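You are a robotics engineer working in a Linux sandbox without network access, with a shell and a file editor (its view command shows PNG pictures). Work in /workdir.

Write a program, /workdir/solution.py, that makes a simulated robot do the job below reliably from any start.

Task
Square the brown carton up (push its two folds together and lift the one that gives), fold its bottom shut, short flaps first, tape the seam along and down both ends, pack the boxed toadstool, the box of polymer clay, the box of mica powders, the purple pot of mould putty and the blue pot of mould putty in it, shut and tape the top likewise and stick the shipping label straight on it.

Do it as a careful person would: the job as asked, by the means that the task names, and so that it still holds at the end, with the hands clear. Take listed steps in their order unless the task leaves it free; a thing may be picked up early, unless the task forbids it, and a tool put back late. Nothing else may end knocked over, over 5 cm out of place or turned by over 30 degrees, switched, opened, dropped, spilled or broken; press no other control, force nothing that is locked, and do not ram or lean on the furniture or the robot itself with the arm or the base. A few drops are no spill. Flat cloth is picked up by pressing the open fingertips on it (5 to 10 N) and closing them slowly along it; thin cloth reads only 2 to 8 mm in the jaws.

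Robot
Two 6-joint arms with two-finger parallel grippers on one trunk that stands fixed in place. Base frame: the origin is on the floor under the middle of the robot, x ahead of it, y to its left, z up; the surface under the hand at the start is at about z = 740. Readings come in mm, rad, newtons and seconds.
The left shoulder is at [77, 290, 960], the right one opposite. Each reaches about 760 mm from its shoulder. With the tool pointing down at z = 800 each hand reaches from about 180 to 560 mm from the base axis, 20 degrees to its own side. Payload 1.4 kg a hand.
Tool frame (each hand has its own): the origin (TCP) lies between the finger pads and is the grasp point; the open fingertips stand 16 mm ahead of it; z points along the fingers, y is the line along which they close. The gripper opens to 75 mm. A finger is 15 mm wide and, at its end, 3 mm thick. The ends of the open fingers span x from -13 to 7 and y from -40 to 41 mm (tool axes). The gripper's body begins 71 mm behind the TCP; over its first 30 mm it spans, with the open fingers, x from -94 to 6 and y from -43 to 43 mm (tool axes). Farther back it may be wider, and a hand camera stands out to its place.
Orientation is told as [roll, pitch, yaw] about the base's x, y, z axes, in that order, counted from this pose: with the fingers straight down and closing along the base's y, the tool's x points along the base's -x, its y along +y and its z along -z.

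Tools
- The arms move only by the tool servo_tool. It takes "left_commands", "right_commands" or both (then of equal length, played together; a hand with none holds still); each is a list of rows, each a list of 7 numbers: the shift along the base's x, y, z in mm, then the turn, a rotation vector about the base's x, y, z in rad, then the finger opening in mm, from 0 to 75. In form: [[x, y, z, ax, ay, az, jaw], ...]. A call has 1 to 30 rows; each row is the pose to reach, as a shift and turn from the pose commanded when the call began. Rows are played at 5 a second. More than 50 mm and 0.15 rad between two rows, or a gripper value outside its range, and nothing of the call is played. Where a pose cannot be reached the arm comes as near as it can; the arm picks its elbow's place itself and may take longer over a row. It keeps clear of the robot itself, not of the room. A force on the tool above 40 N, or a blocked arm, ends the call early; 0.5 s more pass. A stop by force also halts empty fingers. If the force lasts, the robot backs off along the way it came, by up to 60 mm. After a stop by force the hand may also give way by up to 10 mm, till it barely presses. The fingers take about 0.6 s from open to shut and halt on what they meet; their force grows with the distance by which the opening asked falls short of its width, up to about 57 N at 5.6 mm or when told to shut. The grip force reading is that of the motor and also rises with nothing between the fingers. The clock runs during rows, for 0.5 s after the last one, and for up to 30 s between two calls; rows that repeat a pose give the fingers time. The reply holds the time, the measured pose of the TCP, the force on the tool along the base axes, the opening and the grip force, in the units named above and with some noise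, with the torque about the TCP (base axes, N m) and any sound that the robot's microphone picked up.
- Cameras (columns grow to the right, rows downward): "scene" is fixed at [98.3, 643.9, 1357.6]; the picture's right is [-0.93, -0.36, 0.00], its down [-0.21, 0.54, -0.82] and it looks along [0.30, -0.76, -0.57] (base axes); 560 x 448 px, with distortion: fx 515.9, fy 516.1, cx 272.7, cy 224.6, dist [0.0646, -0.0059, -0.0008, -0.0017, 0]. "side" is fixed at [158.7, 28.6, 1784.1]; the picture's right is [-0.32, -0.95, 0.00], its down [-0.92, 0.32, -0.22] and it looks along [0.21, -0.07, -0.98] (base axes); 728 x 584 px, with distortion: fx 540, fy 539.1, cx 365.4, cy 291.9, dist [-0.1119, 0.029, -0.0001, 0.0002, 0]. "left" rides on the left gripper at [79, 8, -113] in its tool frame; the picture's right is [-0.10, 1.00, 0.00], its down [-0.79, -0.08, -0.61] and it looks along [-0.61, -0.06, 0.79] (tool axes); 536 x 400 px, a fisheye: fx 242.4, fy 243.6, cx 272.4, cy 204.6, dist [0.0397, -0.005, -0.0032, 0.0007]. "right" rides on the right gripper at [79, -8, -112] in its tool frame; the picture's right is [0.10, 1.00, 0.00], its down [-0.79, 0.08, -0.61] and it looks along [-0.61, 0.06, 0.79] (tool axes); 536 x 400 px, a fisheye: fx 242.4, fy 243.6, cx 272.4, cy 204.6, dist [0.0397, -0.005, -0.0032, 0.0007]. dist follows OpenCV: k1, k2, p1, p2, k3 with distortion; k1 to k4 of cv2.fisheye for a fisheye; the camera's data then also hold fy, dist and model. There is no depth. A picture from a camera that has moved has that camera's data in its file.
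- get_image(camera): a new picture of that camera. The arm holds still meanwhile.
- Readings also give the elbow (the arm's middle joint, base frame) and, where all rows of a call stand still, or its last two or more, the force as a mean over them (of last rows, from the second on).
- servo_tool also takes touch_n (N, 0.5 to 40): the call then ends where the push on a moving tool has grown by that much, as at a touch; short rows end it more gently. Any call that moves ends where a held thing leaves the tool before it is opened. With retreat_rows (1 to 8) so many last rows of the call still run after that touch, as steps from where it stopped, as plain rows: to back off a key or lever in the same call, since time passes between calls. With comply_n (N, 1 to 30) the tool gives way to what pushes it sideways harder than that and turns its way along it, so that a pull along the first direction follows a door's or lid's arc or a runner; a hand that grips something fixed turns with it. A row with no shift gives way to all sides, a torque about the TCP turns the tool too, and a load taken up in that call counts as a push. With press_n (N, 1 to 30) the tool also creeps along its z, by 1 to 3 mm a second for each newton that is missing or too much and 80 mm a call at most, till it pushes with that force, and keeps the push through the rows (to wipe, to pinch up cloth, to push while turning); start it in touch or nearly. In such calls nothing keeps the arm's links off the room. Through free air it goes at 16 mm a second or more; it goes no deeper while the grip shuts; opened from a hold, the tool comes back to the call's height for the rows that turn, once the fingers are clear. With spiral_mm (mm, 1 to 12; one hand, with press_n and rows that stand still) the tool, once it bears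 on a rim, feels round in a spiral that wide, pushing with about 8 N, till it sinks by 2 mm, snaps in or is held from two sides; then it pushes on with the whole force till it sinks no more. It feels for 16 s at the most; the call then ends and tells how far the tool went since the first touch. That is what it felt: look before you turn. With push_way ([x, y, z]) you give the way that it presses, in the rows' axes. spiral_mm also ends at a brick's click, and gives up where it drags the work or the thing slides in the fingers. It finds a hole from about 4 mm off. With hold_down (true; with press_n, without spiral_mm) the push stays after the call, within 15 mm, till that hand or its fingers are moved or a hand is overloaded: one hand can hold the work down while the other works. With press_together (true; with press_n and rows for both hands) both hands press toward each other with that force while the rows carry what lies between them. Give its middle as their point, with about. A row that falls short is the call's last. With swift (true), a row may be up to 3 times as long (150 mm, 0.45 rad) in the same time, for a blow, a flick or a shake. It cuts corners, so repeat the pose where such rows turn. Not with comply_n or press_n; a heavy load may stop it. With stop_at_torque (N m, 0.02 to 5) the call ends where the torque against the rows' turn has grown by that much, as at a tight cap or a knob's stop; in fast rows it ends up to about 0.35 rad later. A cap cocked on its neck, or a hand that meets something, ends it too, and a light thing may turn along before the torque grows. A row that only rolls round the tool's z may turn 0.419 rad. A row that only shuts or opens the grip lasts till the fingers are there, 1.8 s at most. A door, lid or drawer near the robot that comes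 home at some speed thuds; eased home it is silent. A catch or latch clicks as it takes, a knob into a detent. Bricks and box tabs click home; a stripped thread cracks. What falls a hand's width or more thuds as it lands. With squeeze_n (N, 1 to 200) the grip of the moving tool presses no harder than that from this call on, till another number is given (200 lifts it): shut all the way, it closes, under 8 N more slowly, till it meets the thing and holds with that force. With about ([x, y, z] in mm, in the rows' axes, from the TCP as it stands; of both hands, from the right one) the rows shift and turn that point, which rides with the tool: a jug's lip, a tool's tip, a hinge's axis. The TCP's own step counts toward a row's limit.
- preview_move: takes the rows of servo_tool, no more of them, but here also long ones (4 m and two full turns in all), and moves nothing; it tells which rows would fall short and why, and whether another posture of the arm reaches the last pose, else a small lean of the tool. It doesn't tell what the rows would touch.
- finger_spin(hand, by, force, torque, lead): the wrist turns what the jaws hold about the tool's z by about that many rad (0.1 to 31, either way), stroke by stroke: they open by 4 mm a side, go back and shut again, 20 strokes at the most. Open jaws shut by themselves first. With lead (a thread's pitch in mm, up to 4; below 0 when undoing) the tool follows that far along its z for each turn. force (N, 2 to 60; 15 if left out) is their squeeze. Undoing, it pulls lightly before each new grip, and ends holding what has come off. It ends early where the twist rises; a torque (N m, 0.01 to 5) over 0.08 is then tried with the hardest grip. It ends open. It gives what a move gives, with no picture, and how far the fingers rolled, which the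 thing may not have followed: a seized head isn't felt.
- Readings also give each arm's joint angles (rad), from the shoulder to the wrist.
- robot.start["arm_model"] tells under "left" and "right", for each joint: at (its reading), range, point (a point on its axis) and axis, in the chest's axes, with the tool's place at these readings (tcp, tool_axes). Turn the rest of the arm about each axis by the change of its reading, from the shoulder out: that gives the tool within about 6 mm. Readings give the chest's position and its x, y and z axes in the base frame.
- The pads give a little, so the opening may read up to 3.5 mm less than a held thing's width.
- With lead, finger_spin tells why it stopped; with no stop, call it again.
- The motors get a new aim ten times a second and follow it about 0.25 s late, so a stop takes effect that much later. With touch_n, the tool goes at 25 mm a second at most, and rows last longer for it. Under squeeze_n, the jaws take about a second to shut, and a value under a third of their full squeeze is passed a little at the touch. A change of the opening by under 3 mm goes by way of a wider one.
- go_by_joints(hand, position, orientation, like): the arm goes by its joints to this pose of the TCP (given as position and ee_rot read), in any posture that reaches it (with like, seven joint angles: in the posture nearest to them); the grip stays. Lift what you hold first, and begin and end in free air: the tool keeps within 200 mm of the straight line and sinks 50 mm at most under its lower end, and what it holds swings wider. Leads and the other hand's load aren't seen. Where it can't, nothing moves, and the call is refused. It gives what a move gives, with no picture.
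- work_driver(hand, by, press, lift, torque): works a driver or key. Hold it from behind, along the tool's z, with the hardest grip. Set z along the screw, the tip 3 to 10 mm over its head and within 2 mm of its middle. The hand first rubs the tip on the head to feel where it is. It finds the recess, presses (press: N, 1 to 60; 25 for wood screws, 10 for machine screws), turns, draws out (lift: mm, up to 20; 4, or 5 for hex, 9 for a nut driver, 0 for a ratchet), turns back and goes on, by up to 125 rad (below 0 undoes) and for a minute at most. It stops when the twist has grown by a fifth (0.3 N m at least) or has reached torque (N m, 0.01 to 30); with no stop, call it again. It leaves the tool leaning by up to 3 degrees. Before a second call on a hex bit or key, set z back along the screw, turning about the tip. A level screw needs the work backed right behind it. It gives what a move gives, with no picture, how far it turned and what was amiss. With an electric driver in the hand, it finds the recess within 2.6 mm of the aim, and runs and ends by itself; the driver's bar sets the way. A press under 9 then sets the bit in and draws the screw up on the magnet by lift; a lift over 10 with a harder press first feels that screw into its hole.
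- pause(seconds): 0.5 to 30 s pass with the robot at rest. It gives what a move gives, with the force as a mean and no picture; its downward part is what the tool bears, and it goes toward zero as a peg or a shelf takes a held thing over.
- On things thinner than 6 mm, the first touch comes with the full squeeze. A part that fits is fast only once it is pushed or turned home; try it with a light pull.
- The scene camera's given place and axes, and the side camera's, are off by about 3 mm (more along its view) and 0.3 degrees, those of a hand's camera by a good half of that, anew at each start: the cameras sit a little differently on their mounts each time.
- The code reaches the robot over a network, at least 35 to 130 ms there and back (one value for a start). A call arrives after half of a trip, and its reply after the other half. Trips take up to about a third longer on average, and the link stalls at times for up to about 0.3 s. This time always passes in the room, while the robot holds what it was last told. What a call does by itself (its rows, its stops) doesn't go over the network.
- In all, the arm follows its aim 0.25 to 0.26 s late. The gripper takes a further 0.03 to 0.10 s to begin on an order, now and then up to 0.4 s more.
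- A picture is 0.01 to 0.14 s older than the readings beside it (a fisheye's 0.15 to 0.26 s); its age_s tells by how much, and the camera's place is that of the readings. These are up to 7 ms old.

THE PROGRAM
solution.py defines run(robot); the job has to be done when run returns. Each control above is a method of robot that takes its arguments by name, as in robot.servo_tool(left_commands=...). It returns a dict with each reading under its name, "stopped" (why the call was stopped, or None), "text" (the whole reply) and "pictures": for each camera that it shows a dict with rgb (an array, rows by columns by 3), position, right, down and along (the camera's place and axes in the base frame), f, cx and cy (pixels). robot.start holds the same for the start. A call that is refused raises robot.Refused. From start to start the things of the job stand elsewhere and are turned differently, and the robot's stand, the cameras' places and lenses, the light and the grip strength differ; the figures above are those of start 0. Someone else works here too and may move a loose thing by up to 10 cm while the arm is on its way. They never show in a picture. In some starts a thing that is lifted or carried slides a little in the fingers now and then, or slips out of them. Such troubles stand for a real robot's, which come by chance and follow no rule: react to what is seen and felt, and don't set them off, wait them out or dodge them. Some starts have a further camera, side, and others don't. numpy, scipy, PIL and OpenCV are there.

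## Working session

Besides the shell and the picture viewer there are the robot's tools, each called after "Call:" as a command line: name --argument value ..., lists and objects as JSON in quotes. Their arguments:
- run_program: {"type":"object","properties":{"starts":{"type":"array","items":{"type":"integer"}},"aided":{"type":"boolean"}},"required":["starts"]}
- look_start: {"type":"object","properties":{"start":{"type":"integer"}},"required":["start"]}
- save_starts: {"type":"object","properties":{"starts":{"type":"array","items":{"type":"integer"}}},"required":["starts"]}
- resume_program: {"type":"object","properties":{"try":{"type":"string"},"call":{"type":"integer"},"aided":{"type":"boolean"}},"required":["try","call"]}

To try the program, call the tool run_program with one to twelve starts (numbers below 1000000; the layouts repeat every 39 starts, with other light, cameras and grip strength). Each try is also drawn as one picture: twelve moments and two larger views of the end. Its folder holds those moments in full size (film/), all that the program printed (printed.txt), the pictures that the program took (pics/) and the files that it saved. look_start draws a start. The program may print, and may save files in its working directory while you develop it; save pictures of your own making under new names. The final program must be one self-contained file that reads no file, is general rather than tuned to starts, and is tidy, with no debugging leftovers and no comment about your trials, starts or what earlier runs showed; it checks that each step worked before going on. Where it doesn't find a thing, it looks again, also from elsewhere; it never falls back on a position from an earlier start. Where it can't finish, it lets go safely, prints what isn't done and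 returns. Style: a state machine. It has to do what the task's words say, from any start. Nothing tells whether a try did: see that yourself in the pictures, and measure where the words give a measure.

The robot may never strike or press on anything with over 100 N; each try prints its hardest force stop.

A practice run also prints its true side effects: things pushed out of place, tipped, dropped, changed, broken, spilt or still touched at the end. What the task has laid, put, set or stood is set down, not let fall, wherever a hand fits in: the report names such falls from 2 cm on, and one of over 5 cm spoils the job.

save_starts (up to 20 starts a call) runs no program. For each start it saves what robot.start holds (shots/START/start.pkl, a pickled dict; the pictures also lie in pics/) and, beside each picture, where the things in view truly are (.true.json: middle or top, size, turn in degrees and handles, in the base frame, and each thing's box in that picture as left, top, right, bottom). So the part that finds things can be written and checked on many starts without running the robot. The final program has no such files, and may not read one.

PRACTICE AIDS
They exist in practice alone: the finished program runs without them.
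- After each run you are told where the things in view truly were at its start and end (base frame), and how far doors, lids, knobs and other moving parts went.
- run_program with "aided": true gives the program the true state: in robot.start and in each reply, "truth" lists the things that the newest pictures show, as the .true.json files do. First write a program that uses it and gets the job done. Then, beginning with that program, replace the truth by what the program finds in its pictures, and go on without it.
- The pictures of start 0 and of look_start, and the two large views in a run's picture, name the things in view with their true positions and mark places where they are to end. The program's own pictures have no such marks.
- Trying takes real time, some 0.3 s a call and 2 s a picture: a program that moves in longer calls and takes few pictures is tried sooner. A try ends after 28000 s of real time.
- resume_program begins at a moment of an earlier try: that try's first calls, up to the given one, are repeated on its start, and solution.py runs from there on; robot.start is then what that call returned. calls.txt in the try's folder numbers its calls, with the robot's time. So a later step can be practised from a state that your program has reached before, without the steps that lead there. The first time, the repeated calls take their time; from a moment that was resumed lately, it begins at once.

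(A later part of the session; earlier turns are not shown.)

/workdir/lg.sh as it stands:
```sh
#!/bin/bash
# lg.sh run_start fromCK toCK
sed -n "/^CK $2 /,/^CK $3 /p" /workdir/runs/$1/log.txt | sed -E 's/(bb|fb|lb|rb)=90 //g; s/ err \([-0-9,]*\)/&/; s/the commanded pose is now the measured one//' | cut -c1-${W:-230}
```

```bash
cd /workdir && cat src/40_eyes.py; cat f.sh; ls runs/085_start5 | head -30 | tr '\n' ' '; tail -8 runs/085_start5/log.txt | cut -c1-300; ls -la --time-style=full-iso runs/085_start5/{log.txt,calls.txt,printed.txt}
```

```text
# ---------------------------------------------------------------- seeing

# Typical tints: the logarithms of red and of blue over green, in light that gives the table the first teal.
TINTS = {DARK: [(0, 0), (0.03, -0.07), (-0.08, 0.06)], TEAL: [(-0.2, -0.04), (-0.15, -0.05)],
         BROWN: [(0.13, -0.23), (0.18, -0.3), (0.26, -0.42)], ORANGE: [(0.35, -0.7), (0.4, -0.62), (0.48, -0.9)],
         YELLOW: [(0.19, -1), (0.13, -0.7), (0.08, -0.5)], RED: [(0.8, -0.15), (0.45, -0.08)],
         GREEN: [(-0.5, -0.45), (-0.3, -0.28)], BLUE: [(-0.55, 0.4), (-0.3, 0.27)], PURPLE: [(0.32, 0.55), (0.17, 0.3)]}
Matches = namedtuple("Matches", "index pixels normals due")


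def sample(image, pixels, outside=0):
    """An image's values at pixels (rows, columns, 2)."""
    way = cv2.INTER_NEAREST if image.dtype == np.uint8 else cv2.INTER_LINEAR
    return cv2.remap(image, pixels.astype(np.float32), None, way, borderValue=outside)


class Camera:
    """A camera's lens and mount. error corrects the mount (mm, rad) and, for a hand's camera, its arm."""

    def __init__(self, name, picture, arm=None):
        self.name, self.arm = name, arm
        self.f, self.centre = vec(picture["f"], picture.get("fy", picture["f"])), vec(picture["cx"], picture["cy"])
        self.dist = np.r_[picture.get("dist", []), np.zeros(5)][:5]
        self.fisheye = picture.get("model") == "fisheye"
        self.light = vec(0, 0, 4.6)
        p = vec(*picture["position"])
        R = Rotation.from_matrix(np.column_stack([picture[k] for k in ("right", "down", "along")])).as_matrix()
        if arm:
            tcp, axes = arm.read_pose
            self.mount = axes.T @ (p - tcp), axes.T @ R
            self.spread = np.repeat((1.5, 0.003, 0.025, 0.045, 8, 0.012), (3, 3, 3, 3, 3, 2))
            self.jitter = np.repeat((0.2, 0.0003, 0.001, 0.0015, 1e-6, 1e-6), (3, 3, 3, 3, 3, 2))
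        else:
            self.mount = p, R
            self.spread, self.jitter = np.repeat((3, 0.005), 3), np.repeat((0.2, 0.0003), 3)
        self.error = np.zeros(len(self.spread))
        self.shape = picture["rgb"].shape[1::-1]
        self.grid = self.rays(np.mgrid[1.5:self.shape[0]:4, 1.5:self.shape[1]:4].T)

    def place(self, q, error):
        """The camera's place and axes for joint angles without their offsets."""
        p, R = self.mount
        p, R = p + R @ error[:3], R @ rot(error[3:6])
        if self.arm:
            tcp, axes = self.arm.nominal.moved(error[12:]).forward(q + error[6:12])[:2]
            return tcp + axes @ p, axes @ R
        return p, R

    def pixels(self, points):
        """Where points of the camera's frame appear; far outside the picture for what the lens cannot see."""
        k, r = self.dist, norm(points[..., :2])[..., None] + 1e-9
        angle = np.arctan2(r, points[..., 2:])
        if self.fisheye:
            flat = points[..., :2] / r * angle * np.polyval(np.r_[k[3::-1], 1], angle ** 2)
        else:
            flat = points[..., :2] / r * np.tan(np.minimum(angle, 1))
            square = (flat ** 2).sum(-1, keepdims=True)
            flat = flat * (np.polyval((k[4], k[1], k[0], 1), square) + 2 * flat @ k[3:1:-1, None]) + square * k[3:1:-1]
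        return np.where(angle < (1.4 if self.fisheye else 0.95), flat * self.f + self.centre, -1e4)

    def rays(self, pixels):
        flat = ((pixels - self.centre) / self.f).reshape(-1, 1, 2)
        if self.fisheye:
            flat = cv2.fisheye.undistortPoints(flat, LEVEL, self.dist[:4])
        else:
            flat = cv2.undistortPoints(flat, LEVEL, self.dist)
        return unit(np.insert(flat.reshape(pixels.shape), 2, 1, -1))


class View:
    """One picture, sorted into colours, and the place that it was taken from."""

    def __init__(self, camera, rgb, q, balls):
        self.camera, self.q, self.slip = camera, q, np.zeros(len(camera.error))
        self.settle()
        self.rgb = cv2.GaussianBlur(np.float32(rgb), (0, 0), 0.8) + 8
        red, green, blue = np.moveaxis(np.log(self.rgb), -1, 0)
        tint = np.dstack([red - green, blue - green, (red + green + blue) / 3])
        table = tint[(norm(tint[..., :2] - camera.light[:2] - TINTS[TEAL][0]) < 0.1) & (tint[..., 2] > 3.9)]
        if len(table) > 3000:
            camera.light = np.median(table, 0) - (*TINTS[TEAL][0], 0)
        red, blue, bright = np.moveaxis(tint - np.float32(camera.light), -1, 0)
        self.warmth = red - blue
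        self.colours = np.uint8(np.argmin([np.min([(red - r) ** 2 + (blue - b) ** 2 for r, b in tints], 0)
                                           for tints in TINTS.values()], 0))
        self.colours[(self.colours == DARK) & (bright > -0.15)] = WHITE
        centres, radii = (balls[0] - self.p) @ self.R, balls[1] + 8
        apart = norm(centres) > radii + 25
        arms = (camera.grid @ centres[apart].T > np.sqrt(norm(centres[apart]) ** 2 - radii[apart] ** 2)).any(-1)
        arms, rim = (cv2.resize(np.uint8(mask), camera.shape) > 0 for mask in (arms, camera.grid[..., 2] < 0.5))
        arms = cv2.erode(np.uint8(arms & np.isin(self.colours, (DARK, WHITE))), np.ones((3, 3)))
        self.colours[rim | (cv2.dilate(arms, np.ones((7, 7))) > 0)] = UNSEEN

    def settle(self):
        self.p, self.R = self.camera.place(self.q, self.camera.error + self.slip)

    def pixels(self, points):
        return self.camera.pixels((points - self.p) @ self.R)

    def colours_at(self, points):
        return sample(self.colours, self.pixels(points.reshape(-1, *points.shape[-2:])), UNSEEN).reshape(points.shape[:-1])

    def sway(self):
        """How each of the camera's errors shifts and turns it."""
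        error = self.camera.error + self.slip
        moved = [self.camera.place(self.q, error + step) for step in 1e-4 * np.eye(len(error))]
        return 1e4 * np.array([np.r_[p - self.p, (R @ self.R.T)[(2, 0, 1), (1, 2, 0)]] for p, R in moved]).T

    def cast(self, rays, solids):
        """The colour that each ray should meet, and how far away."""
        depths = np.array([solid.entry(self.p, rays) for solid in solids] + [np.full(len(rays), 1e5)])
        return np.array([solid.colour for solid in solids] + [UNSEEN])[depths.argmin(0)], depths.min(0)

    def shows(self, points, solids):
        """Which points are in plain sight."""
        return (self.colours_at(points) != UNSEEN) & (self.cast(unit(points - self.p), solids)[1] > norm(points - self.p) - 1)

    def contrast(self, points, tangents):
        """From 0 to 1, how plainly the picture has an edge at each point in that direction."""
        pixels = self.pixels(points)
        along = unit(self.pixels(points + tangents) - pixels + 1e-9)[:, None]
        steps = np.linspace(-2, 2, 5)[:, None]
        patch = np.log([sample(self.rgb, pixels[:, None] + 2 * s * along + steps * along[..., ::-1] * (1, -1), 1).sum(-1)
                        for s in steps])
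        return np.tanh(np.maximum(np.ptp(patch.mean(0), axis=1) - np.ptp(patch.mean(2), axis=0), 0) / 0.12)

    def match(self, points, tangents, colours, solids, reach):
        """Finds the picture's edges within so many pixels of where points on the edges of solids should appear."""
        pixels = self.pixels(points)
        along = self.pixels(points + tangents) - pixels
        index = np.flatnonzero(self.shows(points, solids) & (norm(along) > 0.15))
        if not len(index):
            return Matches(index, pixels[index], pixels[index], 0)
        pixels, along, own = pixels[index], unit(along[index]), colours[index]
        normals = along[:, ::-1] * (1, -1)

        def expected(aside):
            return self.cast(self.camera.rays(pixels + aside * normals) @ self.R.T, solids)[0]

        back, front = expected(-0.3), expected(0.3)
        normals[front == own] *= -1
        outer = np.where(front == own, back, front)
        border = ((back == own) != (front == own)) & (expected(2) != own) & (expected(4) != own)
        steps = np.arange(-reach - 4, reach + 5)
        line = pixels[:, None] + steps[:, None] * normals[:, None]
        seen = sample(self.colours, line, UNSEEN)
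        profile = sum(sample(self.rgb, line + s * along[:, None]) for s in (-1.5, 0, 1.5)) / 3
        slope = norm(np.gradient(profile, axis=1))[:, 3:-3]
        inside = (seen[:, :-6] == own[:, None]) | (seen[:, 1:-5] == own[:, None])
        beyond = seen[:, 6:]
        fits = inside & (beyond != own[:, None]) & (beyond != UNSEEN)
        worth = fits * np.sqrt(slope) * (1 + (beyond == outer[:, None])) / (1 + (steps[3:-3] / reach) ** 2 / 2)
        peak = (slope * (abs(steps[3:-3] - steps[3 + worth.argmax(1), None]) <= 2)).argmax(1)
        weights = slope * (abs(steps[3:-3] - steps[3 + peak, None]) <= 2)
        weights = np.maximum(weights - 0.5 * weights.max(1, keepdims=True), 1e-9)
        found = pixels + normals * (weights @ steps[3:-3] / weights.sum(1))[:, None]
        good = border & (worth.max(1) > 1.3) & (abs(steps[3 + peak]) <= reach)
        return Matches(index[good], found[good], normals[good], (border & (good | (outer != UNSEEN))).sum())


def search(thing, views, reach, turns, allowed=None):
    """The place within reach, and the turn, at which a thing's colours agree best with the pictures."""
    step, turned = 4.0, [replace(thing, heading=thing.heading + angle) for angle in turns]
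    corners = np.concatenate([solid.corners() for solid in thing.bulk()]) - (thing.x, thing.y, 0)
    size, (low, high) = int(norm(corners[:, :2]).max() / step) + 4, np.percentile(corners[:, 2], (0, 100))
    near, wide = (np.insert(step * np.mgrid[-n:n + 1, -n:n + 1].T + (thing.x, thing.y), 2, 0, -1)
                  for n in (size, size + int(reach / step)))
    scores = 0
    for level in np.linspace(high - 1, low + 1, min(4, 1 + int((high - low) / 20))):
        seen = np.array([view.colours_at(wide + level * Z) for view in views])
        for colour in {solid.colour for solid in thing.bulk()}:
            votes = np.full(UNSEEN + 1, -1, np.float32)
            votes[[DARK, WHITE, UNSEEN, colour]] = -0.2, -0.1, 0, 1
            evidence, masks = np.float32((votes[seen].sum(0) - 0.3) / ((seen != UNSEEN).sum(0) + 1)), []
            for pose in turned:
                own = np.float32(gaps(near + level * Z, 0, [solid for solid in pose.bulk() if solid.colour == colour]) < 3)
                masks.append(own - 0.5 * (cv2.dilate(own, np.ones((7, 7))) - cv2.dilate(own, np.ones((3, 3)))))
            scores = scores + np.array([cv2.matchTemplate(evidence, mask, cv2.TM_CCORR) for mask in masks])
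    places = wide[size:-size, size:-size]
    if allowed:
        scores[:, ~allowed(places)] = -np.inf
    k, i, j = np.unravel_index(scores.argmax(), scores.shape)
    return replace(turned[k], x=places[i, j, 0], y=places[i, j, 1])


def edges_of(things):
    solids = [solid for thing in things for solid in thing.looks()]
    edges = [solid.edges() for solid in solids]
    return *all_of(edges), np.repeat([solid.colour for solid in solids], [len(points) for points, _ in edges])


def fit(things, views, scenery=(), reaches=(10, 6, 3, 2), calibrate=False, **spreads):
    """Lays the edges of things on those in the pictures. spreads tell which fields may change, and by about how much.

    Gives the things, and for each picture how many edge points were found and how many should have been."""
    free = [(i, name, spread) for i in range(len(things))
            for name, spread in {"x": 30, "y": 30, "heading": 15, **spreads}.items()]
    cameras = list(dict.fromkeys(view.camera for view in views)) if calibrate else []
    scales = [vec(*[spread for *_, spread in free])] + [c.spread for c in cameras] + [view.camera.jitter for view in views]
    cuts = np.cumsum([0] + [len(scale) for scale in scales])
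    columns = {owner: slice(a, b) for owner, a, b in zip([None, *cameras, *views], cuts, cuts[1:])}
    values = np.concatenate([np.zeros(len(free))] + [c.error for c in cameras] + [view.slip for view in views])

    def changed(change):
        result = list(things)
        for (i, name, _), amount in zip(free, change):
            result[i] = replace(result[i], **{name: getattr(things[i], name) + amount})
        return result

    for reach in reaches:
        edges = edges_of(changed(values))
        solids = [solid for thing in (*changed(values), *scenery) for solid in thing.looks()]
        matches = [view.match(*edges, solids, reach) for view in views]
        motion = np.dstack([edges_of(changed(values[:len(free)] + step))[0] - edges[0] for step in 0.01 * np.eye(len(free))])
        rows, misses = [], []
        for view, (index, pixels, normals, _) in zip(views, matches):
            points, row = edges[0][index], np.zeros((len(index), len(values)))
            slopes = ((view.pixels(points + LEVEL[:, None]) - view.pixels(points)) * normals).sum(-1).T
            row[:, columns[None]] = 100 * np.einsum("ni,nik->nk", slopes, motion[index])
            row[:, columns[view]] = -np.hstack([slopes, np.cross(points - view.p, slopes)]) @ view.sway()
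            if calibrate:
                row[:, columns[view.camera]] = row[:, columns[view]]
            rows.append(row)
            misses.append(((pixels - view.pixels(points)) * normals).sum(-1))
        A, miss, prior, step = np.vstack(rows), np.concatenate(misses), np.concatenate(scales) ** -2.0, 0 * values
        for tolerance in np.geomspace(reach, 0.7, 6):
            weights = 0.3 / (1 + ((miss - A @ step) / tolerance) ** 2)
            step = np.linalg.solve(A.T * weights @ A + np.diag(prior), A.T @ (weights * miss) - prior * values)
        values = values + step
        for camera in cameras:
            camera.error = values[columns[camera]]
        for view in views:
            view.slip = values[columns[view]]
            view.settle()
    return changed(values), np.array([((abs(miss - row @ step) < 1.5).sum(), match.due)
                                      for miss, row, match in zip(misses, rows, matches)])


def flap_angle(carton, k, views):
    """The angle at which a flap's rim and face agree best with the pictures."""
    angles = np.arange(-40, 101, 2)
    flaps = [carton.flap(k, angle) for angle in angles]
    rim = [(0, s, 1) for s in np.linspace(-0.9, 0.9, 16)] + [(0, s, r) for s in (-1, 1) for r in np.linspace(-0.4, 0.8, 4)]
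    face = [(0, s, r) for s in np.linspace(-0.8, 0.8, 8) for r in (0.1, 0.5, 0.8)]
    outward = vec(1, 1, np.sign(carton.flap(k, 0).axes[:, 2] @ carton.up))
    rim, face = (np.concatenate([flap.centre + (part * outward * flap.half) @ flap.axes.T for flap in flaps]) for part in (rim, face))
    tangents = np.concatenate([np.repeat(flap.axes.T[1:], (16, 8), 0) for flap in flaps])
    others = carton.walls() + [carton.flap(j) for j in SIDES if j != k]
    score = -abs(angles - getattr(carton, k)) / 30
    for view in views:
        votes = ((view.contrast(rim, tangents) - 0.3) * view.shows(rim, others)
                 - ~np.isin(view.colours_at(face), (BROWN, ORANGE, YELLOW)) * view.shows(face, others) * 0.5)
        score = score + votes.reshape(len(angles), -1).sum(1)
    SCORES[k] = score  # DEBUG
    return float(angles[score.argmax()])


def tape_shows(carton, views):
    """Whether the carton's upper end is warmer in tint along its middle than to both sides."""
    top, t, n = carton.frame()
    excess = 0
    for end in (-t, t):
        rows = top + np.outer((68, 80, 92), end) + vec(-8, 8, -45, 45)[:, None, None] * n
        warmths = [sample(view.warmth, view.pixels(rows)) for view in views if (view.colours_at(rows) != UNSEEN).all()]
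        excess += max((np.median(warmth[:2].min(0) - warmth[2:].max(0)) for warmth in warmths), default=0)
    return excess > 0.3


def with_flaps_as_seen(carton, views):
    """Open and upright or shut and bottom up, a carton has the same outline; the tape tells them apart."""
    if carton.roll in (LYING, ON_ITS_BACK):
        return carton.with_flap(FAR, flap_angle(carton, FAR, views))
    for shut in (carton.shut(), replace(carton.shut(), roll=BOTTOM_UP)):
        if tape_shows(shut, views):
            return shut
    for k in (FAR, NEAR, LEFT, RIGHT):
        carton = carton.with_flap(k, flap_angle(carton, k, views))
    return carton


def locate(guesses, views, scenery=(), share=0.5, **spreads):
    """Of some guesses at a thing the one that the pictures bear out best, laid on them.

    None if they show less than that share of the edges of each."""
    best, least = None, 0
    for thing in guesses:
        if isinstance(thing, Carton):
            for reaches in ((20, 12), (6, 4)):
                thing = with_flaps_as_seen(fit([thing], views, scenery, reaches, corner=8)[0][0], views)
            (thing,), support = fit([thing], views, scenery, (3, 2), corner=8)
        else:
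            (thing,), support = fit([thing], views, scenery, **spreads)
        found, due = support.sum(0)
        inner = np.concatenate([0.8 * solid.edges()[0] + 0.2 * solid.centre for solid in thing.looks()])
        seen = np.array([view.colours_at(inner) for view in views])
        score = found - max(10, share * due) - 2 * due * (seen == TEAL).sum() / max((seen != UNSEEN).sum(), 1)
        SUPPORT.append('%d/%d/%d%%' % (found, due, 100 * (seen == TEAL).sum() / max((seen != UNSEEN).sum(), 1)))  # DEBUG
        if score > least:
            best, least = thing, score
    return best


class Eyes:
    """All cameras."""

    def __init__(self, rig):
        self.rig = rig
        self.cameras = {name: Camera(name, picture, getattr(rig, name, None))
                        for name, picture in rig.robot.start["pictures"].items()}

    def look(self, *arms, fixed=True):
        """New pictures from the cameras of these arms, and from the fixed ones."""
        self.rig.wait(0.5)
        balls = all_of(arm.balls(arm.true_angles()) for arm in self.rig.arms)
        return [View(camera, self.rig.robot.get_image(camera=name)["pictures"][name]["rgb"],
                     camera.arm and camera.arm.true_angles() - camera.arm.offset, balls)
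                for name, camera in self.cameras.items() if (camera.arm in arms if camera.arm else fixed)]

    def hidden(self, target, hands):
        """How far a hand at each of these places would reach into the fixed cameras' lines of sight."""
        return sum(np.maximum(190 - norm(np.cross(hands - target, unit(camera.mount[0] - target))), 0)
                   for camera in self.cameras.values() if not camera.arm)

    def vantages(self, arm, target, nearest, farthest):
        """For each of ANY_WAY a place of the hand from which its camera sees a point over the fingers, and the camera's."""
        p, R = self.cameras[arm.side].mount
        rays = unit(np.random.default_rng(0).uniform((-0.45, -0.55, 1), (0.45, -0.4, 1), (len(ANY_WAY), 3))) @ R.T
        eyes = target - np.linspace(nearest, farthest, len(rays))[:, None] * np.einsum("nij,nj->ni", ANY_WAY, rays)
        return eyes + ANY_WAY @ (arm.point - p), eyes


#!/bin/bash
/workdir/lg.sh "$@" | sed -E 's/ guess / g/; s/ err \([-0-9,]*\)//; s/; *$//' | grep -v -E "tight|^[0-9]+ recover (clay|toad|pow|purple|blue).*[0-9]%* *$" | sed -E "s/\('(move|play|follow)', [0-9]+\),? ?//g; s/stopped in rstopped.*//" | cut -c1-${W:-190}
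calls.txt ck_101.pkl ck_134.pkl ck_152.pkl ck_183.pkl ck_217.pkl ck_255.pkl ck_266.pkl ck_77.pkl film film.png log.txt pics printed.txt s001_put_right.png s005_push_scene.png s006_up_scene.png s007_up_scene.png s008_shifted_scene.png s009_over_scene.png s012_carried_scene.png s015_bent_scene.png s018_bent_scene.png s021_far_scene.png s022_near_scene.png s023_near_scene.png s024_flat_scene.png s027_pressed_scene.png s031_roll_scene.png s032_roll_scene.png 27 pressed bb=90 fb=90 lb=90 lw=88 rb=90 (374,-159,866|135,90) l(1,0,2)w34 r(0,0,1)w75 
28 confirm carton r90(430,-105,134)c88[90,90,90,90] guess (2,1,0,2,0,0,0,0) err (0,1,0,2,0,0,-2,0) 137/172/0% 
CK 266 tape t=424
29 confirm gun (454,-461,34) guess (3,1,1,0) err (2,0,1,0) 190/232/0% 
30 see_load gun (591,-226,0) guess (1,0,0,0) err - 93/129/0% 
  in hand [-1.  -0.6  0.3] [-0.3 -0.1 -0.1]
31 roll-116,0,-5 bb=90 fb=90 lb=90 lw=88 rb=90 (374,-159,866|135,90) l(1,1,3)w34 r(-1,0,1)w22 riprip
32 roll-59,0,12 bb=90 fb=90 lb=90 lw=88 rb=90 (374,-159,866|135,90) l(1,-1,3)w34 r(0,1,0)w22 riprip
-rw-r--r-- 1 agent agent 6228 1970-01-01 00:00:00.000000000 +0000 runs/085_start5/calls.txt
-rw-r--r-- 1 agent agent 3726 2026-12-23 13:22:03.976230120 +0000 runs/085_start5/log.txt
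-rw-r--r-- 1 agent agent    0 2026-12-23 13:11:41.082717285 +0000 runs/085_start5/printed.txt
```

```bash
cd /workdir && free -m; cat /sys/fs/cgroup/memory.max /sys/fs/cgroup/memory.peak /sys/fs/cgroup/memory.events 2>/dev/null; sed -n 1,235p src/10_geometry.py | grep -n -A14 -E "^def gaps|^ANY_WAY|^import|^NUDGES" | head -90; ls syn | tr '\n' ' '
```

```text
               total        used        free      shared  buff/cache   available
Mem:            3984         366        3360          13         507        3617
Swap:              0           0           0
1:import math
2-from collections import Counter, namedtuple
3-from contextlib import suppress
4-from copy import copy
5-from dataclasses import dataclass, field, replace
6-from functools import cached_property
7-
8:import cv2
9:import numpy as np
10-from scipy.spatial.transform import Rotation, Slerp
11-
12-X, Y, Z = LEVEL = np.eye(3)
13-DOWN = np.diag([-1.0, 1.0, -1.0])
14-NO_PUSH = np.zeros(3)
15-RANDOM = np.random.default_rng(0)
16-
17-
18-class Trouble(Exception):
19-    """A step did not work out."""
20-
21-
22-# ---------------------------------------------------------------- geometry
23-
--
87:NUDGES = np.array([turn(turn(Z, a) @ X, b) for b in range(0, 60, 3) for a in range(0, 360, 20)])
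88:ANY_WAY = Rotation.random(8000, random_state=1).as_matrix()
89-
90-
91-class Chain:
92-    """Kinematics of one arm: a turning base, three pitch joints, a wrist yaw and a roll. Takes arrays of poses."""
93-    JOINTS = [0, 1, 3, 4, 5, 6]
94-    SHOULDER, UPPER, FORE, LINK = 20.0, 264.0, vec(245, 0, 60), 74.0
95-    WRIST = vec(-44, 0, -166.3)
96-    AHEAD = np.array([[0.0, 0, 1], [0, 1, 0], [-1, 0, 0]])
97-
98-    def __init__(self, start, side):
99-        model = start["arm_model"][side]
100-        self.sign = 1 if side == "left" else -1
101-        self.base = vec(*model["point"][0][:2], model["point"][1][2]) + start["chest position"]
102-        low, high = np.array(model["range"])[self.JOINTS].T
--
220:def gaps(centres, radii, blocks):
221-    """For each ball the gap to the nearest block."""
222-    flat = centres.reshape(-1, 3)
223-    least = np.full(len(flat), 500.0)
224-    for block in blocks:
225-        np.minimum(least, block.distance(flat), out=least)
226-    return least.reshape(centres.shape[:-1]) - radii
227-
228-
229:def gaps_between(centres, radii, others, other_radii):
230-    """For each ball the gap to the nearest of some other balls."""
231-    square = ((centres ** 2).sum(-1)[..., None] + (others ** 2).sum(-1)[..., None, :]
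232-              - 2 * centres @ np.swapaxes(others, -1, -2))
233-    return (np.sqrt(np.maximum(square, 0)) - other_radii).min(-1) - radii
234-
235-
00.pkl 01.pkl 02.pkl 03.pkl 04.pkl 05.pkl 06.pkl 07.pkl 08.pkl 09.pkl 10.pkl 11.pkl 12.pkl 13.pkl 14.pkl 15.pkl 16.pkl 17.pkl 18.pkl 19.pkl places.pkl 
```

```bash
cd /workdir && ./f.sh 085_start12 783 870; echo; ./f.sh 085_start15 274 401; echo; ./f.sh 085_start17 259 383
```

```text
CK 783 fold_long_flaps t=1273
109 confirm carton r270(431,-97,132)c88[71,69,-8,-7] g(0,1,0,-1,-1,-1,4,-1) 127/153/0% 
110 far bt=-7 ft=60 lt=88 lw=88 rt=87 (488,-49,792|132,90) l(1,-2,1)w3 r(-1,0,-4)w75 
111 near bt=26 ft=60 lt=88 lw=88 rt=87 (488,-49,792|132,90) l(-2,-5,0)w3 r(4,2,0)w0 
112 near bt=90 ft=60 lt=90 lw=88 rt=90 (488,-49,792|132,90) l(0,-3,1)w3 r(2,0,-1)w0 
113 flat bt=90 ft=90 lt=90 lw=88 rt=90 (487,-49,792|132,90) l(-2,-5,4)w0 r(3,-1,-1)w0 22:22/60/0.0+35:35/58/0.5+49:46/58/2.2+62:61/63/4.3+76:79/64/5.0+90:87/65/4.8
114 find carton r270(432,-96,132)c88[88,88,47,53] g(-1,0,0,-1,2,2,5,-1) 185/260/0% 
CK 819 press_long_flaps t=1335
115 confirm carton r270(432,-96,132)c88[88,88,47,53] g(-1,-1,-1,-1,0,4,-1,1) 87/117/0% 
116 pressed bt=90 ft=90 lt=90 lw=88 rt=90 (487,-49,792|132,90) l(1,-1,1)w34 r(1,-1,0)w75 
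117 confirm carton r270(431,-96,132)c88[90,90,90,90] g(0,-1,-1,-1,0,0,0,0) 84/105/0% 
press_long_flaps: the long flaps do not lie flat
TROUBLE [('press_long_flaps', 1744)] 
118 trouble bt=90 ft=90 lt=90 lw=88 rt=90 (487,-49,792|132,90) l(1,-1,1)w34 r(1,-1,0)w75 
CK 833 recover t=1351
119 find carton r270(431,-96,132)c88[88,88,52,53] g(0,1,0,-2,-14,2,22,29) 188/260/0% 
120 recover gun (424,-490,20) g(3,0,0,0) 163/205/0% 
121 find carton r270(431,-96,132)c88[88,88,52,53] g(0,0,0,-2,2,12,-2,1) 191/256/0% 
CK 856 press_long_flaps t=1374
122 confirm carton r270(431,-96,132)c88[88,88,52,53] g(0,0,-1,-1,4,12,-2,1) 87/114/0% 
123 pressed bt=90 ft=90 lt=90 lw=88 rt=90 (487,-49,792|132,90) l(0,0,2)w34 r(-2,1,-1)w75 
124 confirm carton r270(431,-96,132)c88[90,90,90,90] g(0,0,-1,-1,0,0,0,0) 83/104/0% 
press_long_flaps: the long flaps do not lie flat
TROUBLE [('press_long_flaps', 1744)] 
125 trouble bt=90 ft=90 lt=90 lw=88 rt=90 (487,-49,792|132,90) l(0,0,2)w34 r(-2,1,-1)w75 
CK 870 recover t=1390

CK 274 press_long_flaps t=473
26 confirm carton r90(466,-224,130)c88[88,88,47,53] g(1,2,0,2,0,4,-1,-3) 157/192/0% 
27 pressed lw=88 (409,-273,866|130,90) l(5,-2,4)w34 r(-1,-1,2)w75 
28 confirm carton r90(465,-224,130)c88[90,90,90,90] g(2,2,0,2,0,0,0,0) 160/187/0% 
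CK 285 tape t=487
29 confirm gun (472,-598,18) g(1,2,1,0) 164/194/0% 
tape: stopped in row 2 (right hand): the held thing left the tool
TROUBLE [('tape', 1839), ] 
30 trouble bb=74 fb=78 lb=89 lw=88 rb=89 (409,-273,866|130,90) l(15,-12,25)w34 r(0,0,0)w0 
CK 299 recover t=511
31 find carton r90(466,-225,130)c88[88,88,53,53] g(1,2,0,2,2,2,37,37) 231/261/0% 
32 recover gun (471,-597,21) g(15,-7,-2,0) err - 102/135/0% 
CK 318 park_gun t=535
  park 1.19 (471,-597,21) (471,-593,20)
38 confirm gun (470,-600,19) g(1,3,1,0) 115/161/0% 
39 put bb=53 fb=53 lb=88 lw=88 rb=88 (410,-274,866|130,90) l(31,-43,87)w75 r(0,-1,3)w22 
40 confirm gun (470,-600,17) g(1,7,2,0) 95/150/0% 
41 find carton r90(466,-225,130)c88[88,88,53,53] g(1,4,-1,2,0,-8,-1,-1) 236/259/0% 
CK 343 press_long_flaps t=564
42 confirm carton r90(466,-225,130)c88[88,88,53,53] g(1,3,0,2,0,-8,-1,-1) 176/201/0% 
43 pressed bb=72 fb=74 lb=89 lw=89 rb=89 (409,-273,866|130,90) l(11,-11,28)w34 r(1,1,-2)w75 
44 confirm carton r90(465,-224,130)c89[89,89,72,74] g(3,2,0,1,1,1,18,16) 163/189/0% 
press_long_flaps: the long flaps do not lie flat
TROUBLE [('press_long_flaps', 1744)] 
45 trouble bb=72 fb=74 lb=89 lw=89 rb=89 (409,-273,866|130,90) l(11,-11,28)w34 r(1,1,-2)w75 
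CK 355 recover t=577
46 find carton r90(466,-225,130)c89[88,88,53,53] g(0,3,-1,2,-4,-4,17,21) 226/262/0% 
47 recover gun (472,-597,19) g(0,-1,-1,0) err - 109/144/0% 
53 find carton r90(466,-225,130)c89[88,88,53,53] g(1,4,-1,1,0,-10,-1,-1) 226/261/0% 
CK 376 press_long_flaps t=596
press_long_flaps: a pose is out of reach
TROUBLE [('press_long_flaps', 1738), ('go', 1349), ] left hand ouleft hand out of reachapproached as far as the arm can: row 5 (row 5: the arm is stretched; short by 26.0 mm and 0.017 rad)
54 trouble bb=53 fb=53 lb=88 lw=89 rb=88 (410,-275,866|130,90) l(0,0,0)w75 r(0,0,-1)w75 
CK 380 recover t=601
55 find carton r90(466,-225,130)c89[88,88,53,53] g(1,4,-1,1,-2,-10,-1,-1) 240/301/0% 
56 recover gun (471,-598,19) g(0,1,0,0) err - 92/129/0% 
62 find carton r90(466,-225,130)c89[88,88,53,53] g(1,1,0,2,-2,2,-1,-3) 242/300/0% 
CK 401 press_long_flaps t=616

CK 259 press_long_flaps t=416
26 confirm carton r90(374,-206,120)c88[88,88,47,53] g(0,2,0,2,0,4,-1,-1) 110/124/1% 
27 pressed lw=88 (306,-246,866|120,90) l(0,1,3)w33 r(0,-2,-3)w75 
28 confirm carton r90(373,-205,120)c88[90,90,90,90] g(1,1,0,2,0,0,0,0) 99/113/1% 
CK 272 tape t=436
29 confirm gun (415,-598,8) g(1,1,0,0) 155/178/0% 
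30 see_load gun (498,-360,0) g(-1,-1,0,-1) err - 82/133/2% 
  in hand [0.3 0.  0.4] [-0.2  0.7 -0.1]
31 roll-119,2,-6 lw=88 (306,-246,866|120,90) l(1,1,2)w33 r(3,-1,0)w22 riprip
32 roll-58,0,12 lw=88 (306,-246,866|120,90) l(1,0,3)w33 r(-1,1,-1)w22 riprip
33 roll95,0,11 lw=88 (306,-246,866|120,90) l(-1,0,0)w0 r(0,-1,0)w22 ripripriprip
tape: a pose is out of reach
TROUBLE [('tape', 1879), ('roll', 1850), ] right hand oand out of reachapproached as far as the arm can: row 4 (row 4: the arm would meet the other arm; short by 5.0 mm and 0.035 rad)
34 trouble lw=88 (306,-246,866|120,90) l(0,0,0)w0 r(0,0,0)w22 
CK 306 recover t=496
35 put lw=88 (307,-245,866|120,90) l(-1,1,-2)w75 r(-1,-2,1)w22 snap
36 find carton r90(374,-204,120)c88[90,90,90,90] g(0,3,-1,2,0,0,0,0) 223/294/1% 
37 recover gun (414,-598,9) g(0,1,0,0) err - 157/203/0% 
39 find clay (433,78,175) g(1,-1,-1,0) err NONE 77/111/12% 
40 find clay (433,78,175) g(1,-1,-1,0) err NONE 76/112/12% 78/112/12% 32/110/16% 42/110/16% 
41 find clay (433,78,175) g(1,-1,-1,0) err NONE 59/89/12% 
42 find clay (433,78,175) g(1,-1,-1,0) 62/89/8% 59/89/12% 22/88/20% 36/88/12% 
46 find purple (275,45,0) g(0,0,0,0) err NONE 75/128/0% 
47 find purple (275,45,0) g(0,0,0,0) 75/128/0% 75/128/0% 46/111/11% 
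49 find carton r90(374,-204,120)c88[90,90,90,90] g(0,2,-1,2,0,0,0,0) 224/291/1% 
CK 383 tape t=633
```

```bash
cd /workdir && grep -E "^(117|124) " runs/085_start12/log.txt | cut -c1-200; ./f.sh 085_start4 472 551; echo; W=230 ./f.sh 085_start6 441 582; echo;  W=260 ./f.sh 085_start7 149 504
```

```text
117 confirm carton r270(431,-96,132)c88[90,90,90,90] guess (0,-1,-1,-1,0,0,0,0) err (0,1,0,-2,-16,0,-16,-8) 84/105/0% 
124 confirm carton r270(431,-96,132)c88[90,90,90,90] guess (0,0,-1,-1,0,0,0,0) err (0,0,0,-2,-8,-6,-16,-2) 83/104/0% 
CK 472 pack t=762
box of mica powders left 0.90 [260.  40. 772.] [-0.1 -0.2 -1. ] [-0.1 -0.2 -1. ]
62 confirm powders (462,116,71) g(0,-2,-1,0) 67/82/0% 
63 put bt=-6 lt=-12 lw=88 rt=-10 (475,-59,792|131,90) l(-1,-1,5)w34 r(0,0,2)w75 
64 pack powders (256,38,60) g(3,1,-1,0) 83/87/0% 
65 find carton r270(418,-111,131)c88[-12,-10,-10,-6] g(-1,2,-1,-1,2,-2,0,-2) err NONE 163/284/0% 
66 find carton r90(533,-10,131)c88[90,90,90,90] g(-116,-99,-1,-1,-100,-102,-100,-98) 162/285/0% 160/284/0% 65/333/10% 
67 find carton r90(533,-10,131)c88[90,90,90,90] g(-114,-99,1,4,0,0,0,0) err NONE 140/282/1% 
68 find carton r90(533,-10,131)c88[90,90,90,90] g(-114,-99,1,4,0,0,0,0) err NONE 139/282/0% 141/282/0% 70/335/17% 
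69 find carton r90(533,-10,131)c88[90,90,90,90] g(-114,-99,1,4,0,0,0,0) err NONE 109/244/1% 
70 find carton r90(533,-10,131)c88[90,90,90,90] g(-114,-99,1,4,0,0,0,0) err NONE 109/244/1% 146/290/1% 65/373/14% 
71 find carton r90(533,-10,131)c88[90,90,90,90] g(-114,-99,1,4,0,0,0,0) err NONE 153/284/1% 
72 find carton r90(533,-10,131)c88[90,90,90,90] g(-114,-99,1,4,0,0,0,0) 147/283/0% 147/283/0% 68/336/19% 
CK 522 turn_over t=835
73 confirm carton r90(533,-10,131)c88[90,90,90,90] g(-115,-100,0,4,0,0,0,0) 84/173/0% 
74 find carton - g- err NONE 153/371/2% MOVED toadstool 48
75 find carton r180(481,-67,127)c91[0,0,-2,0] g(-61,-43,5,1,0,0,2,0) err - 150/360/2% 146/369/2% 223/364/1% 
76 find carton - g- err NONE 166/288/1% 
77 find carton r180(485,-70,125)c92[0,0,-2,0] g(-3,3,2,-1,0,0,0,0) err - 165/288/1% 139/325/2% 165/288/1% 
CK 551 stand_up t=906

CK 441 pack t=767
boxed toadstool left 0.54 [ 355.7 -268.8  790. ] [ 0.6  0.  -0.8] [ 0.2 -0.7 -0.7]
54 confirm toadstool (384,16,4) g(1,0,0,0) 36/42/0% 
pack: stopped in row 8 (left hand): the held thing left the tool
TROUBLE [('pack', 2021), ('lay', 1770), ('go', 1349), ] 
55 trouble ft=-13 lt=-13 lw=88 rt=-12 (427,-157,792|119,90) l(0,0,0)w0 r(0,1,0)w75 MOVED toadstool 41+MOVED powders 5
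CK 455 recover t=798
56 find carton r270(354,-200,119)c88[-13,-12,-13,-1] g(0,0,0,-1,1,0,-1,-1) 275/432/0% 
57 recover gun (487,-608,19) g(0,-1,0,0) err - 151/171/0% 
62 find toadstool (419,0,5) g(28,-19,11,-15) err NONE 43/93/8% 
63 find toadstool (419,0,5) g(28,-19,11,-15) 43/93/8% 53/92/9% 41/78/7% 90/96/0% 
64 find carton r270(354,-200,119)c88[-13,-12,-13,-1] g(0,1,0,-1,1,0,1,-1) 283/429/0% 
CK 486 pack t=832
boxed toadstool right 0.72 [ 356.5 -268.1  820. ] [ 0.1 -0.1 -1. ] [-0.1 -0.1 -1. ]
65 confirm toadstool (419,0,5) g(1,-1,90,-15) 24/45/0% 
66 confirm carton r270(354,-200,119)c88[-13,-12,-13,-1] g(0,1,0,-1,1,0,1,-1) 136/185/0% 
67 see_load toadstool (351,-272,0) g(-6,-4,0,3) err - 44/58/0% 
  in hand [-0.2 -1.  -1.6] [-6.9 -1.9  0.2]
68 put ft=-13 lw=88 rt=-12 (427,-157,792|119,90) l(-2,2,-2)w75 r(1,0,0)w41 
69 pack toadstool (345,-273,120) g(11,5,-1,-14) 36/43/0% MOVED toadstool 6
70 find carton r270(354,-200,119)c88[-13,-12,-13,-1] g(0,1,0,-1,1,0,1,-1) err NONE 165/270/1% 
71 find carton r90(488,-126,119)c88[90,90,90,90] g(-133,-74,0,-1,-102,-102,-102,-92) 164/270/1% 164/270/1% 117/376/7% 
72 find carton r90(488,-126,119)c88[90,90,90,90] g(-133,-74,0,5,0,0,0,0) err NONE 147/290/2% 
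73 find carton r90(488,-126,119)c88[90,90,90,90] g(-133,-74,0,5,0,0,0,0) err NONE 146/290/2% 147/290/2% 122/348/19% 
74 find carton r90(488,-126,119)c88[90,90,90,90] g(-133,-74,0,5,0,0,0,0) err NONE 130/274/2% 
75 find carton r90(488,-126,119)c88[90,90,90,90] g(-133,-74,0,5,0,0,0,0) err NONE 126/274/2% 124/277/3% 111/317/13% 
76 find carton r90(488,-126,119)c88[90,90,90,90] g(-133,-74,0,5,0,0,0,0) err NONE 150/287/2% 
77 find carton r90(488,-126,119)c88[90,90,90,90] g(-133,-74,0,5,0,0,0,0) err NONE 153/287/2% 153/287/2% 141/373/18% 
inspect: the carton is not to be seen
TROUBLE [('inspect', 1461), ('find', 1444)] 
78 trouble ft=-13 lt=-13 lw=88 rt=-12 (427,-157,792|119,90) l(0,-1,-3)w75 r(3,1,0)w75 
CK 547 recover t=928
79 find carton r270(354,-200,119)c88[-13,-12,-13,-1] g(0,1,0,-1,1,0,1,-1) err NONE 153/279/1% 
80 find carton r90(488,-126,119)c88[90,90,90,90] g(-133,-74,0,-1,-102,-102,-102,-92) 153/279/1% 153/279/1% 117/377/7% 
81 find carton r90(488,-126,119)c88[90,90,90,90] g(-133,-74,1,5,0,0,0,0) err NONE 138/290/2% 
82 find carton r90(488,-126,119)c88[90,90,90,90] g(-133,-74,1,5,0,0,0,0) err NONE 140/290/2% 139/290/2% 146/368/19% 
83 find carton r90(488,-126,119)c88[90,90,90,90] g(-133,-74,1,5,0,0,0,0) err NONE 131/289/2% 
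84 find carton r90(488,-126,119)c88[90,90,90,90] g(-133,-74,1,5,0,0,0,0) err NONE 130/289/2% 131/288/2% 117/316/13% 
85 find carton r90(488,-126,119)c88[90,90,90,90] g(-133,-74,1,5,0,0,0,0) err NONE 149/287/2% 
86 find carton r90(488,-126,119)c88[90,90,90,90] g(-133,-74,1,5,0,0,0,0) err NONE 149/287/2% 150/287/2% 143/376/18% 
recover: the carton is not to be seen
TROUBLE [('recover', 1276), ('find', 1444)] 
87 trouble ft=-13 lt=-13 lw=88 rt=-12 (427,-157,792|119,90) l(0,-1,-1)w75 r(3,1,-1)w75 
CK 582 recover t=981

CK 149 fold_short_flap t=234
14 confirm carton r90(410,-119,130)c83[0,0,-8,0] g(2,2,1,1,-2,0,2,-2) 198/306/1% 
15 bent bb=-8 lb=145 lw=88 (352,-170,866|132,90) l(-1,2,-3)w0 r(1,-4,-2)w3 -9:-8/58/0.0+5:6/60/0.9+19:22/68/2.8+34:35/66/4.3+48:49/64/4.2+63:63/62/4.1+77:76/62/4.1+92:93/61/4.2+106:107/60/4.2+121:123/58/4.1+136:139/56/4.0
16 find carton r90(408,-122,132)c88[77,0,-8,0] g(4,5,-1,1,-1,0,2,-2) 242/360/2% 
CK 179 fold_short_flap t=275
17 confirm carton r90(408,-122,132)c88[77,0,-8,0] g(3,2,0,1,-1,0,2,-2) 217/332/1% 
18 bent bb=-8 lb=77 lw=94 rb=36 (353,-169,866|132,90) l(-1,0,-1)w3 r(47,-26,20)w0 -7:-14/56/0.0+6:2/60/0.9+21:18/57/2.7+35:35/58/4.8+49:51/63/4.9+64:64/63/4.8+78:65/54/4.8+92:66/42/5.9+107:66/25/7.6+121:81/4/8.5+136:-151/17/8.5
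19 find carton r90(408,-121,132)c88[76,34,-8,-2] g(3,1,0,1,0,42,2,0) 254/348/1% 
CK 213 fold_short_flap t=333
20 confirm carton r90(408,-121,132)c88[76,34,-8,-2] g(1,0,0,2,0,0,0,0) 229/328/1% 
21 bent bb=-8 lb=76 lw=94 rb=35 (349,-170,866|132,90) l(-2,-2,-1)w3 r(47,-24,20)w0 23:23/60/0.0+34:30/61/0.1+45:45/62/1.5+57:57/63/3.1+68:61/60/4.5+79:63/50/5.1+90:64/40/6.3+102:66/30/7.9+113:68/10/8.5+124:156/3/8.5+136:-151/16/8.5
22 find carton r90(401,-125,132)c88[76,34,-8,-1] g(9,4,0,1,0,42,0,-1) 251/351/1% 
CK 248 fold_short_flap t=397
23 confirm carton r90(401,-125,132)c88[76,34,-8,-1] g(2,1,0,1,0,0,2,-1) 209/316/2% 
24 bent bb=-8 lb=76 lw=94 rb=35 (343,-173,866|131,90) l(-2,-2,2)w3 r(47,-26,19)w0 23:22/58/0.0+34:31/59/0.1+45:43/61/1.5+57:57/62/3.2+68:63/61/4.6+79:64/51/5.1+90:65/41/6.2+102:65/29/7.8+113:63/10/8.5+124:152/2/8.5+136:-147/18/8.5
25 find carton r90(398,-126,131)c88[76,35,-8,-1] g(5,2,1,1,0,41,2,-1) 255/347/1% 
CK 282 fold_short_flap t=459
26 confirm carton r90(398,-126,131)c88[76,35,-8,-1] g(1,1,1,1,0,1,2,-1) 212/324/1% 
27 bent bb=-8 lb=76 lw=94 rb=35 (338,-174,866|131,90) l(-1,-1,1)w3 r(46,-26,19)w0 25:26/58/0.0+36:33/60/0.0+47:46/61/1.5+58:58/62/3.0+69:63/59/4.5+80:63/51/5.2+91:65/40/6.4+102:67/28/8.0+113:68/9/8.5+124:142/3/8.5+136:-151/18/8.5
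28 find carton r90(391,-127,132)c88[76,35,-8,-1] g(8,2,0,1,0,41,2,-1) 256/357/1% 
CK 316 fold_short_flap t=518
29 confirm carton r90(391,-127,132)c88[76,35,-8,-1] g(3,0,0,0,-2,1,2,-1) 216/321/2% 
30 bent bb=-8 lb=76 lw=87 rb=132 (337,-173,866|133,90) l(1,1,-1)w3 r(-7,-6,0)w0 25:26/60/0.0+36:33/61/0.0+47:46/63/1.5+58:62/63/3.1+69:74/65/4.2+80:84/64/4.0+91:94/63/3.6+102:104/61/3.4+113:113/58/3.3+124:124/58/3.2+136:134/57/3.2
31 find carton r90(393,-124,133)c88[76,70,-8,-1] g(-1,-1,-1,2,-2,6,2,-1) 244/370/1% 
CK 350 fold_long_flaps t=578
32 confirm carton r90(393,-124,133)c88[76,70,-8,-1] g(2,1,0,0,-2,-2,2,-1) 145/198/1% 
33 far bb=59 lb=86 lw=88 rb=89 (337,-174,866|133,90) l(-1,-2,1)w3 r(0,-2,-2)w75 
34 near bb=60 fb=31 lb=87 lw=88 rb=89 (338,-176,866|133,90) l(-4,-6,1)w3 r(6,2,0)w0 
35 near bb=60 lw=88 (338,-176,866|133,90) l(-2,-3,0)w3 r(2,-3,-1)w0 
36 flat lw=88 (337,-177,866|133,90) l(-2,-6,4)w0 r(2,-3,-1)w0 22:23/58/0.0+35:35/59/0.5+49:48/58/2.2+62:61/59/4.2+76:78/64/4.9+90:88/66/4.8
37 find carton r90(393,-125,133)c88[88,88,47,53] g(3,2,0,0,2,2,5,-1) 258/346/0% 
CK 386 press_long_flaps t=641
38 confirm carton r90(393,-125,133)c88[88,88,47,53] g(0,-1,0,2,0,2,-1,-1) 96/111/0% 
39 pressed lw=88 (332,-178,866|134,90) l(1,1,3)w33 r(-1,0,-1)w75 
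40 confirm carton r90(387,-127,134)c88[90,90,90,90] g(6,2,-1,2,0,0,0,0) 84/104/0% 
CK 399 tape t=658
41 confirm gun (342,-473,14) g(0,0,0,0) 155/208/0% 
tape: stopped in row 14 (right hand): the arm was blocked
TROUBLE [('tape', 1864), ('go', 1349), ] 
42 trouble bb=83 fb=85 lw=88 (335,-181,866|133,90) l(5,-2,11)w34 r(0,0,0)w22 
CK 416 recover t=691
43 put bb=53 fb=53 lb=88 lw=89 rb=88 (347,-193,866|134,90) l(28,-28,55)w75 r(-1,0,1)w22 
44 find carton r90(402,-142,134)c89[88,88,53,53] g(-14,16,0,-2,2,2,37,37) 226/299/0% 
45 recover gun (342,-475,14) g(0,1,0,0) err - 126/198/0% 
47 find clay (366,268,66) g(0,0,0,0) err NONE 100/144/6% 
48 find clay (366,268,66) g(0,0,0,0) 100/144/6% 97/144/6% 55/141/13% 56/135/17% 
50 recover powders (407,156,54) g(-1,-1,0,0) err NONE 38/80/0% left hand oueachapproached as far as the arm can: row 10 (row 10: joint 4 at its end (1 is at the shoulder); short by 13.0 mm and 0.105 rad)
51 find powders (407,156,54) g(-1,-1,0,0) 96/132/0% 
53 find purple (259,267,0) g(-1,1,0,0) err NONE 64/128/4% 
54 find purple (259,267,0) g(-1,1,0,0) err NONE 63/128/4% 63/128/4% 50/121/15% 
55 find purple (259,267,0) g(-1,1,0,0) err NONE 64/126/6% 
56 find purple (259,267,0) g(-1,1,0,0) err NONE 60/126/6% 60/126/6% 52/121/6% 
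57 find purple (259,267,0) g(-1,1,0,0) err NONE 76/127/3% 
58 find purple (259,267,0) g(-1,1,0,0) 76/127/3% 76/127/3% 43/115/5% 
60 find carton r90(402,-142,134)c89[88,88,53,53] g(1,0,0,2,-2,0,-1,-1) 228/301/0% 
CK 504 press_long_flaps t=831
```

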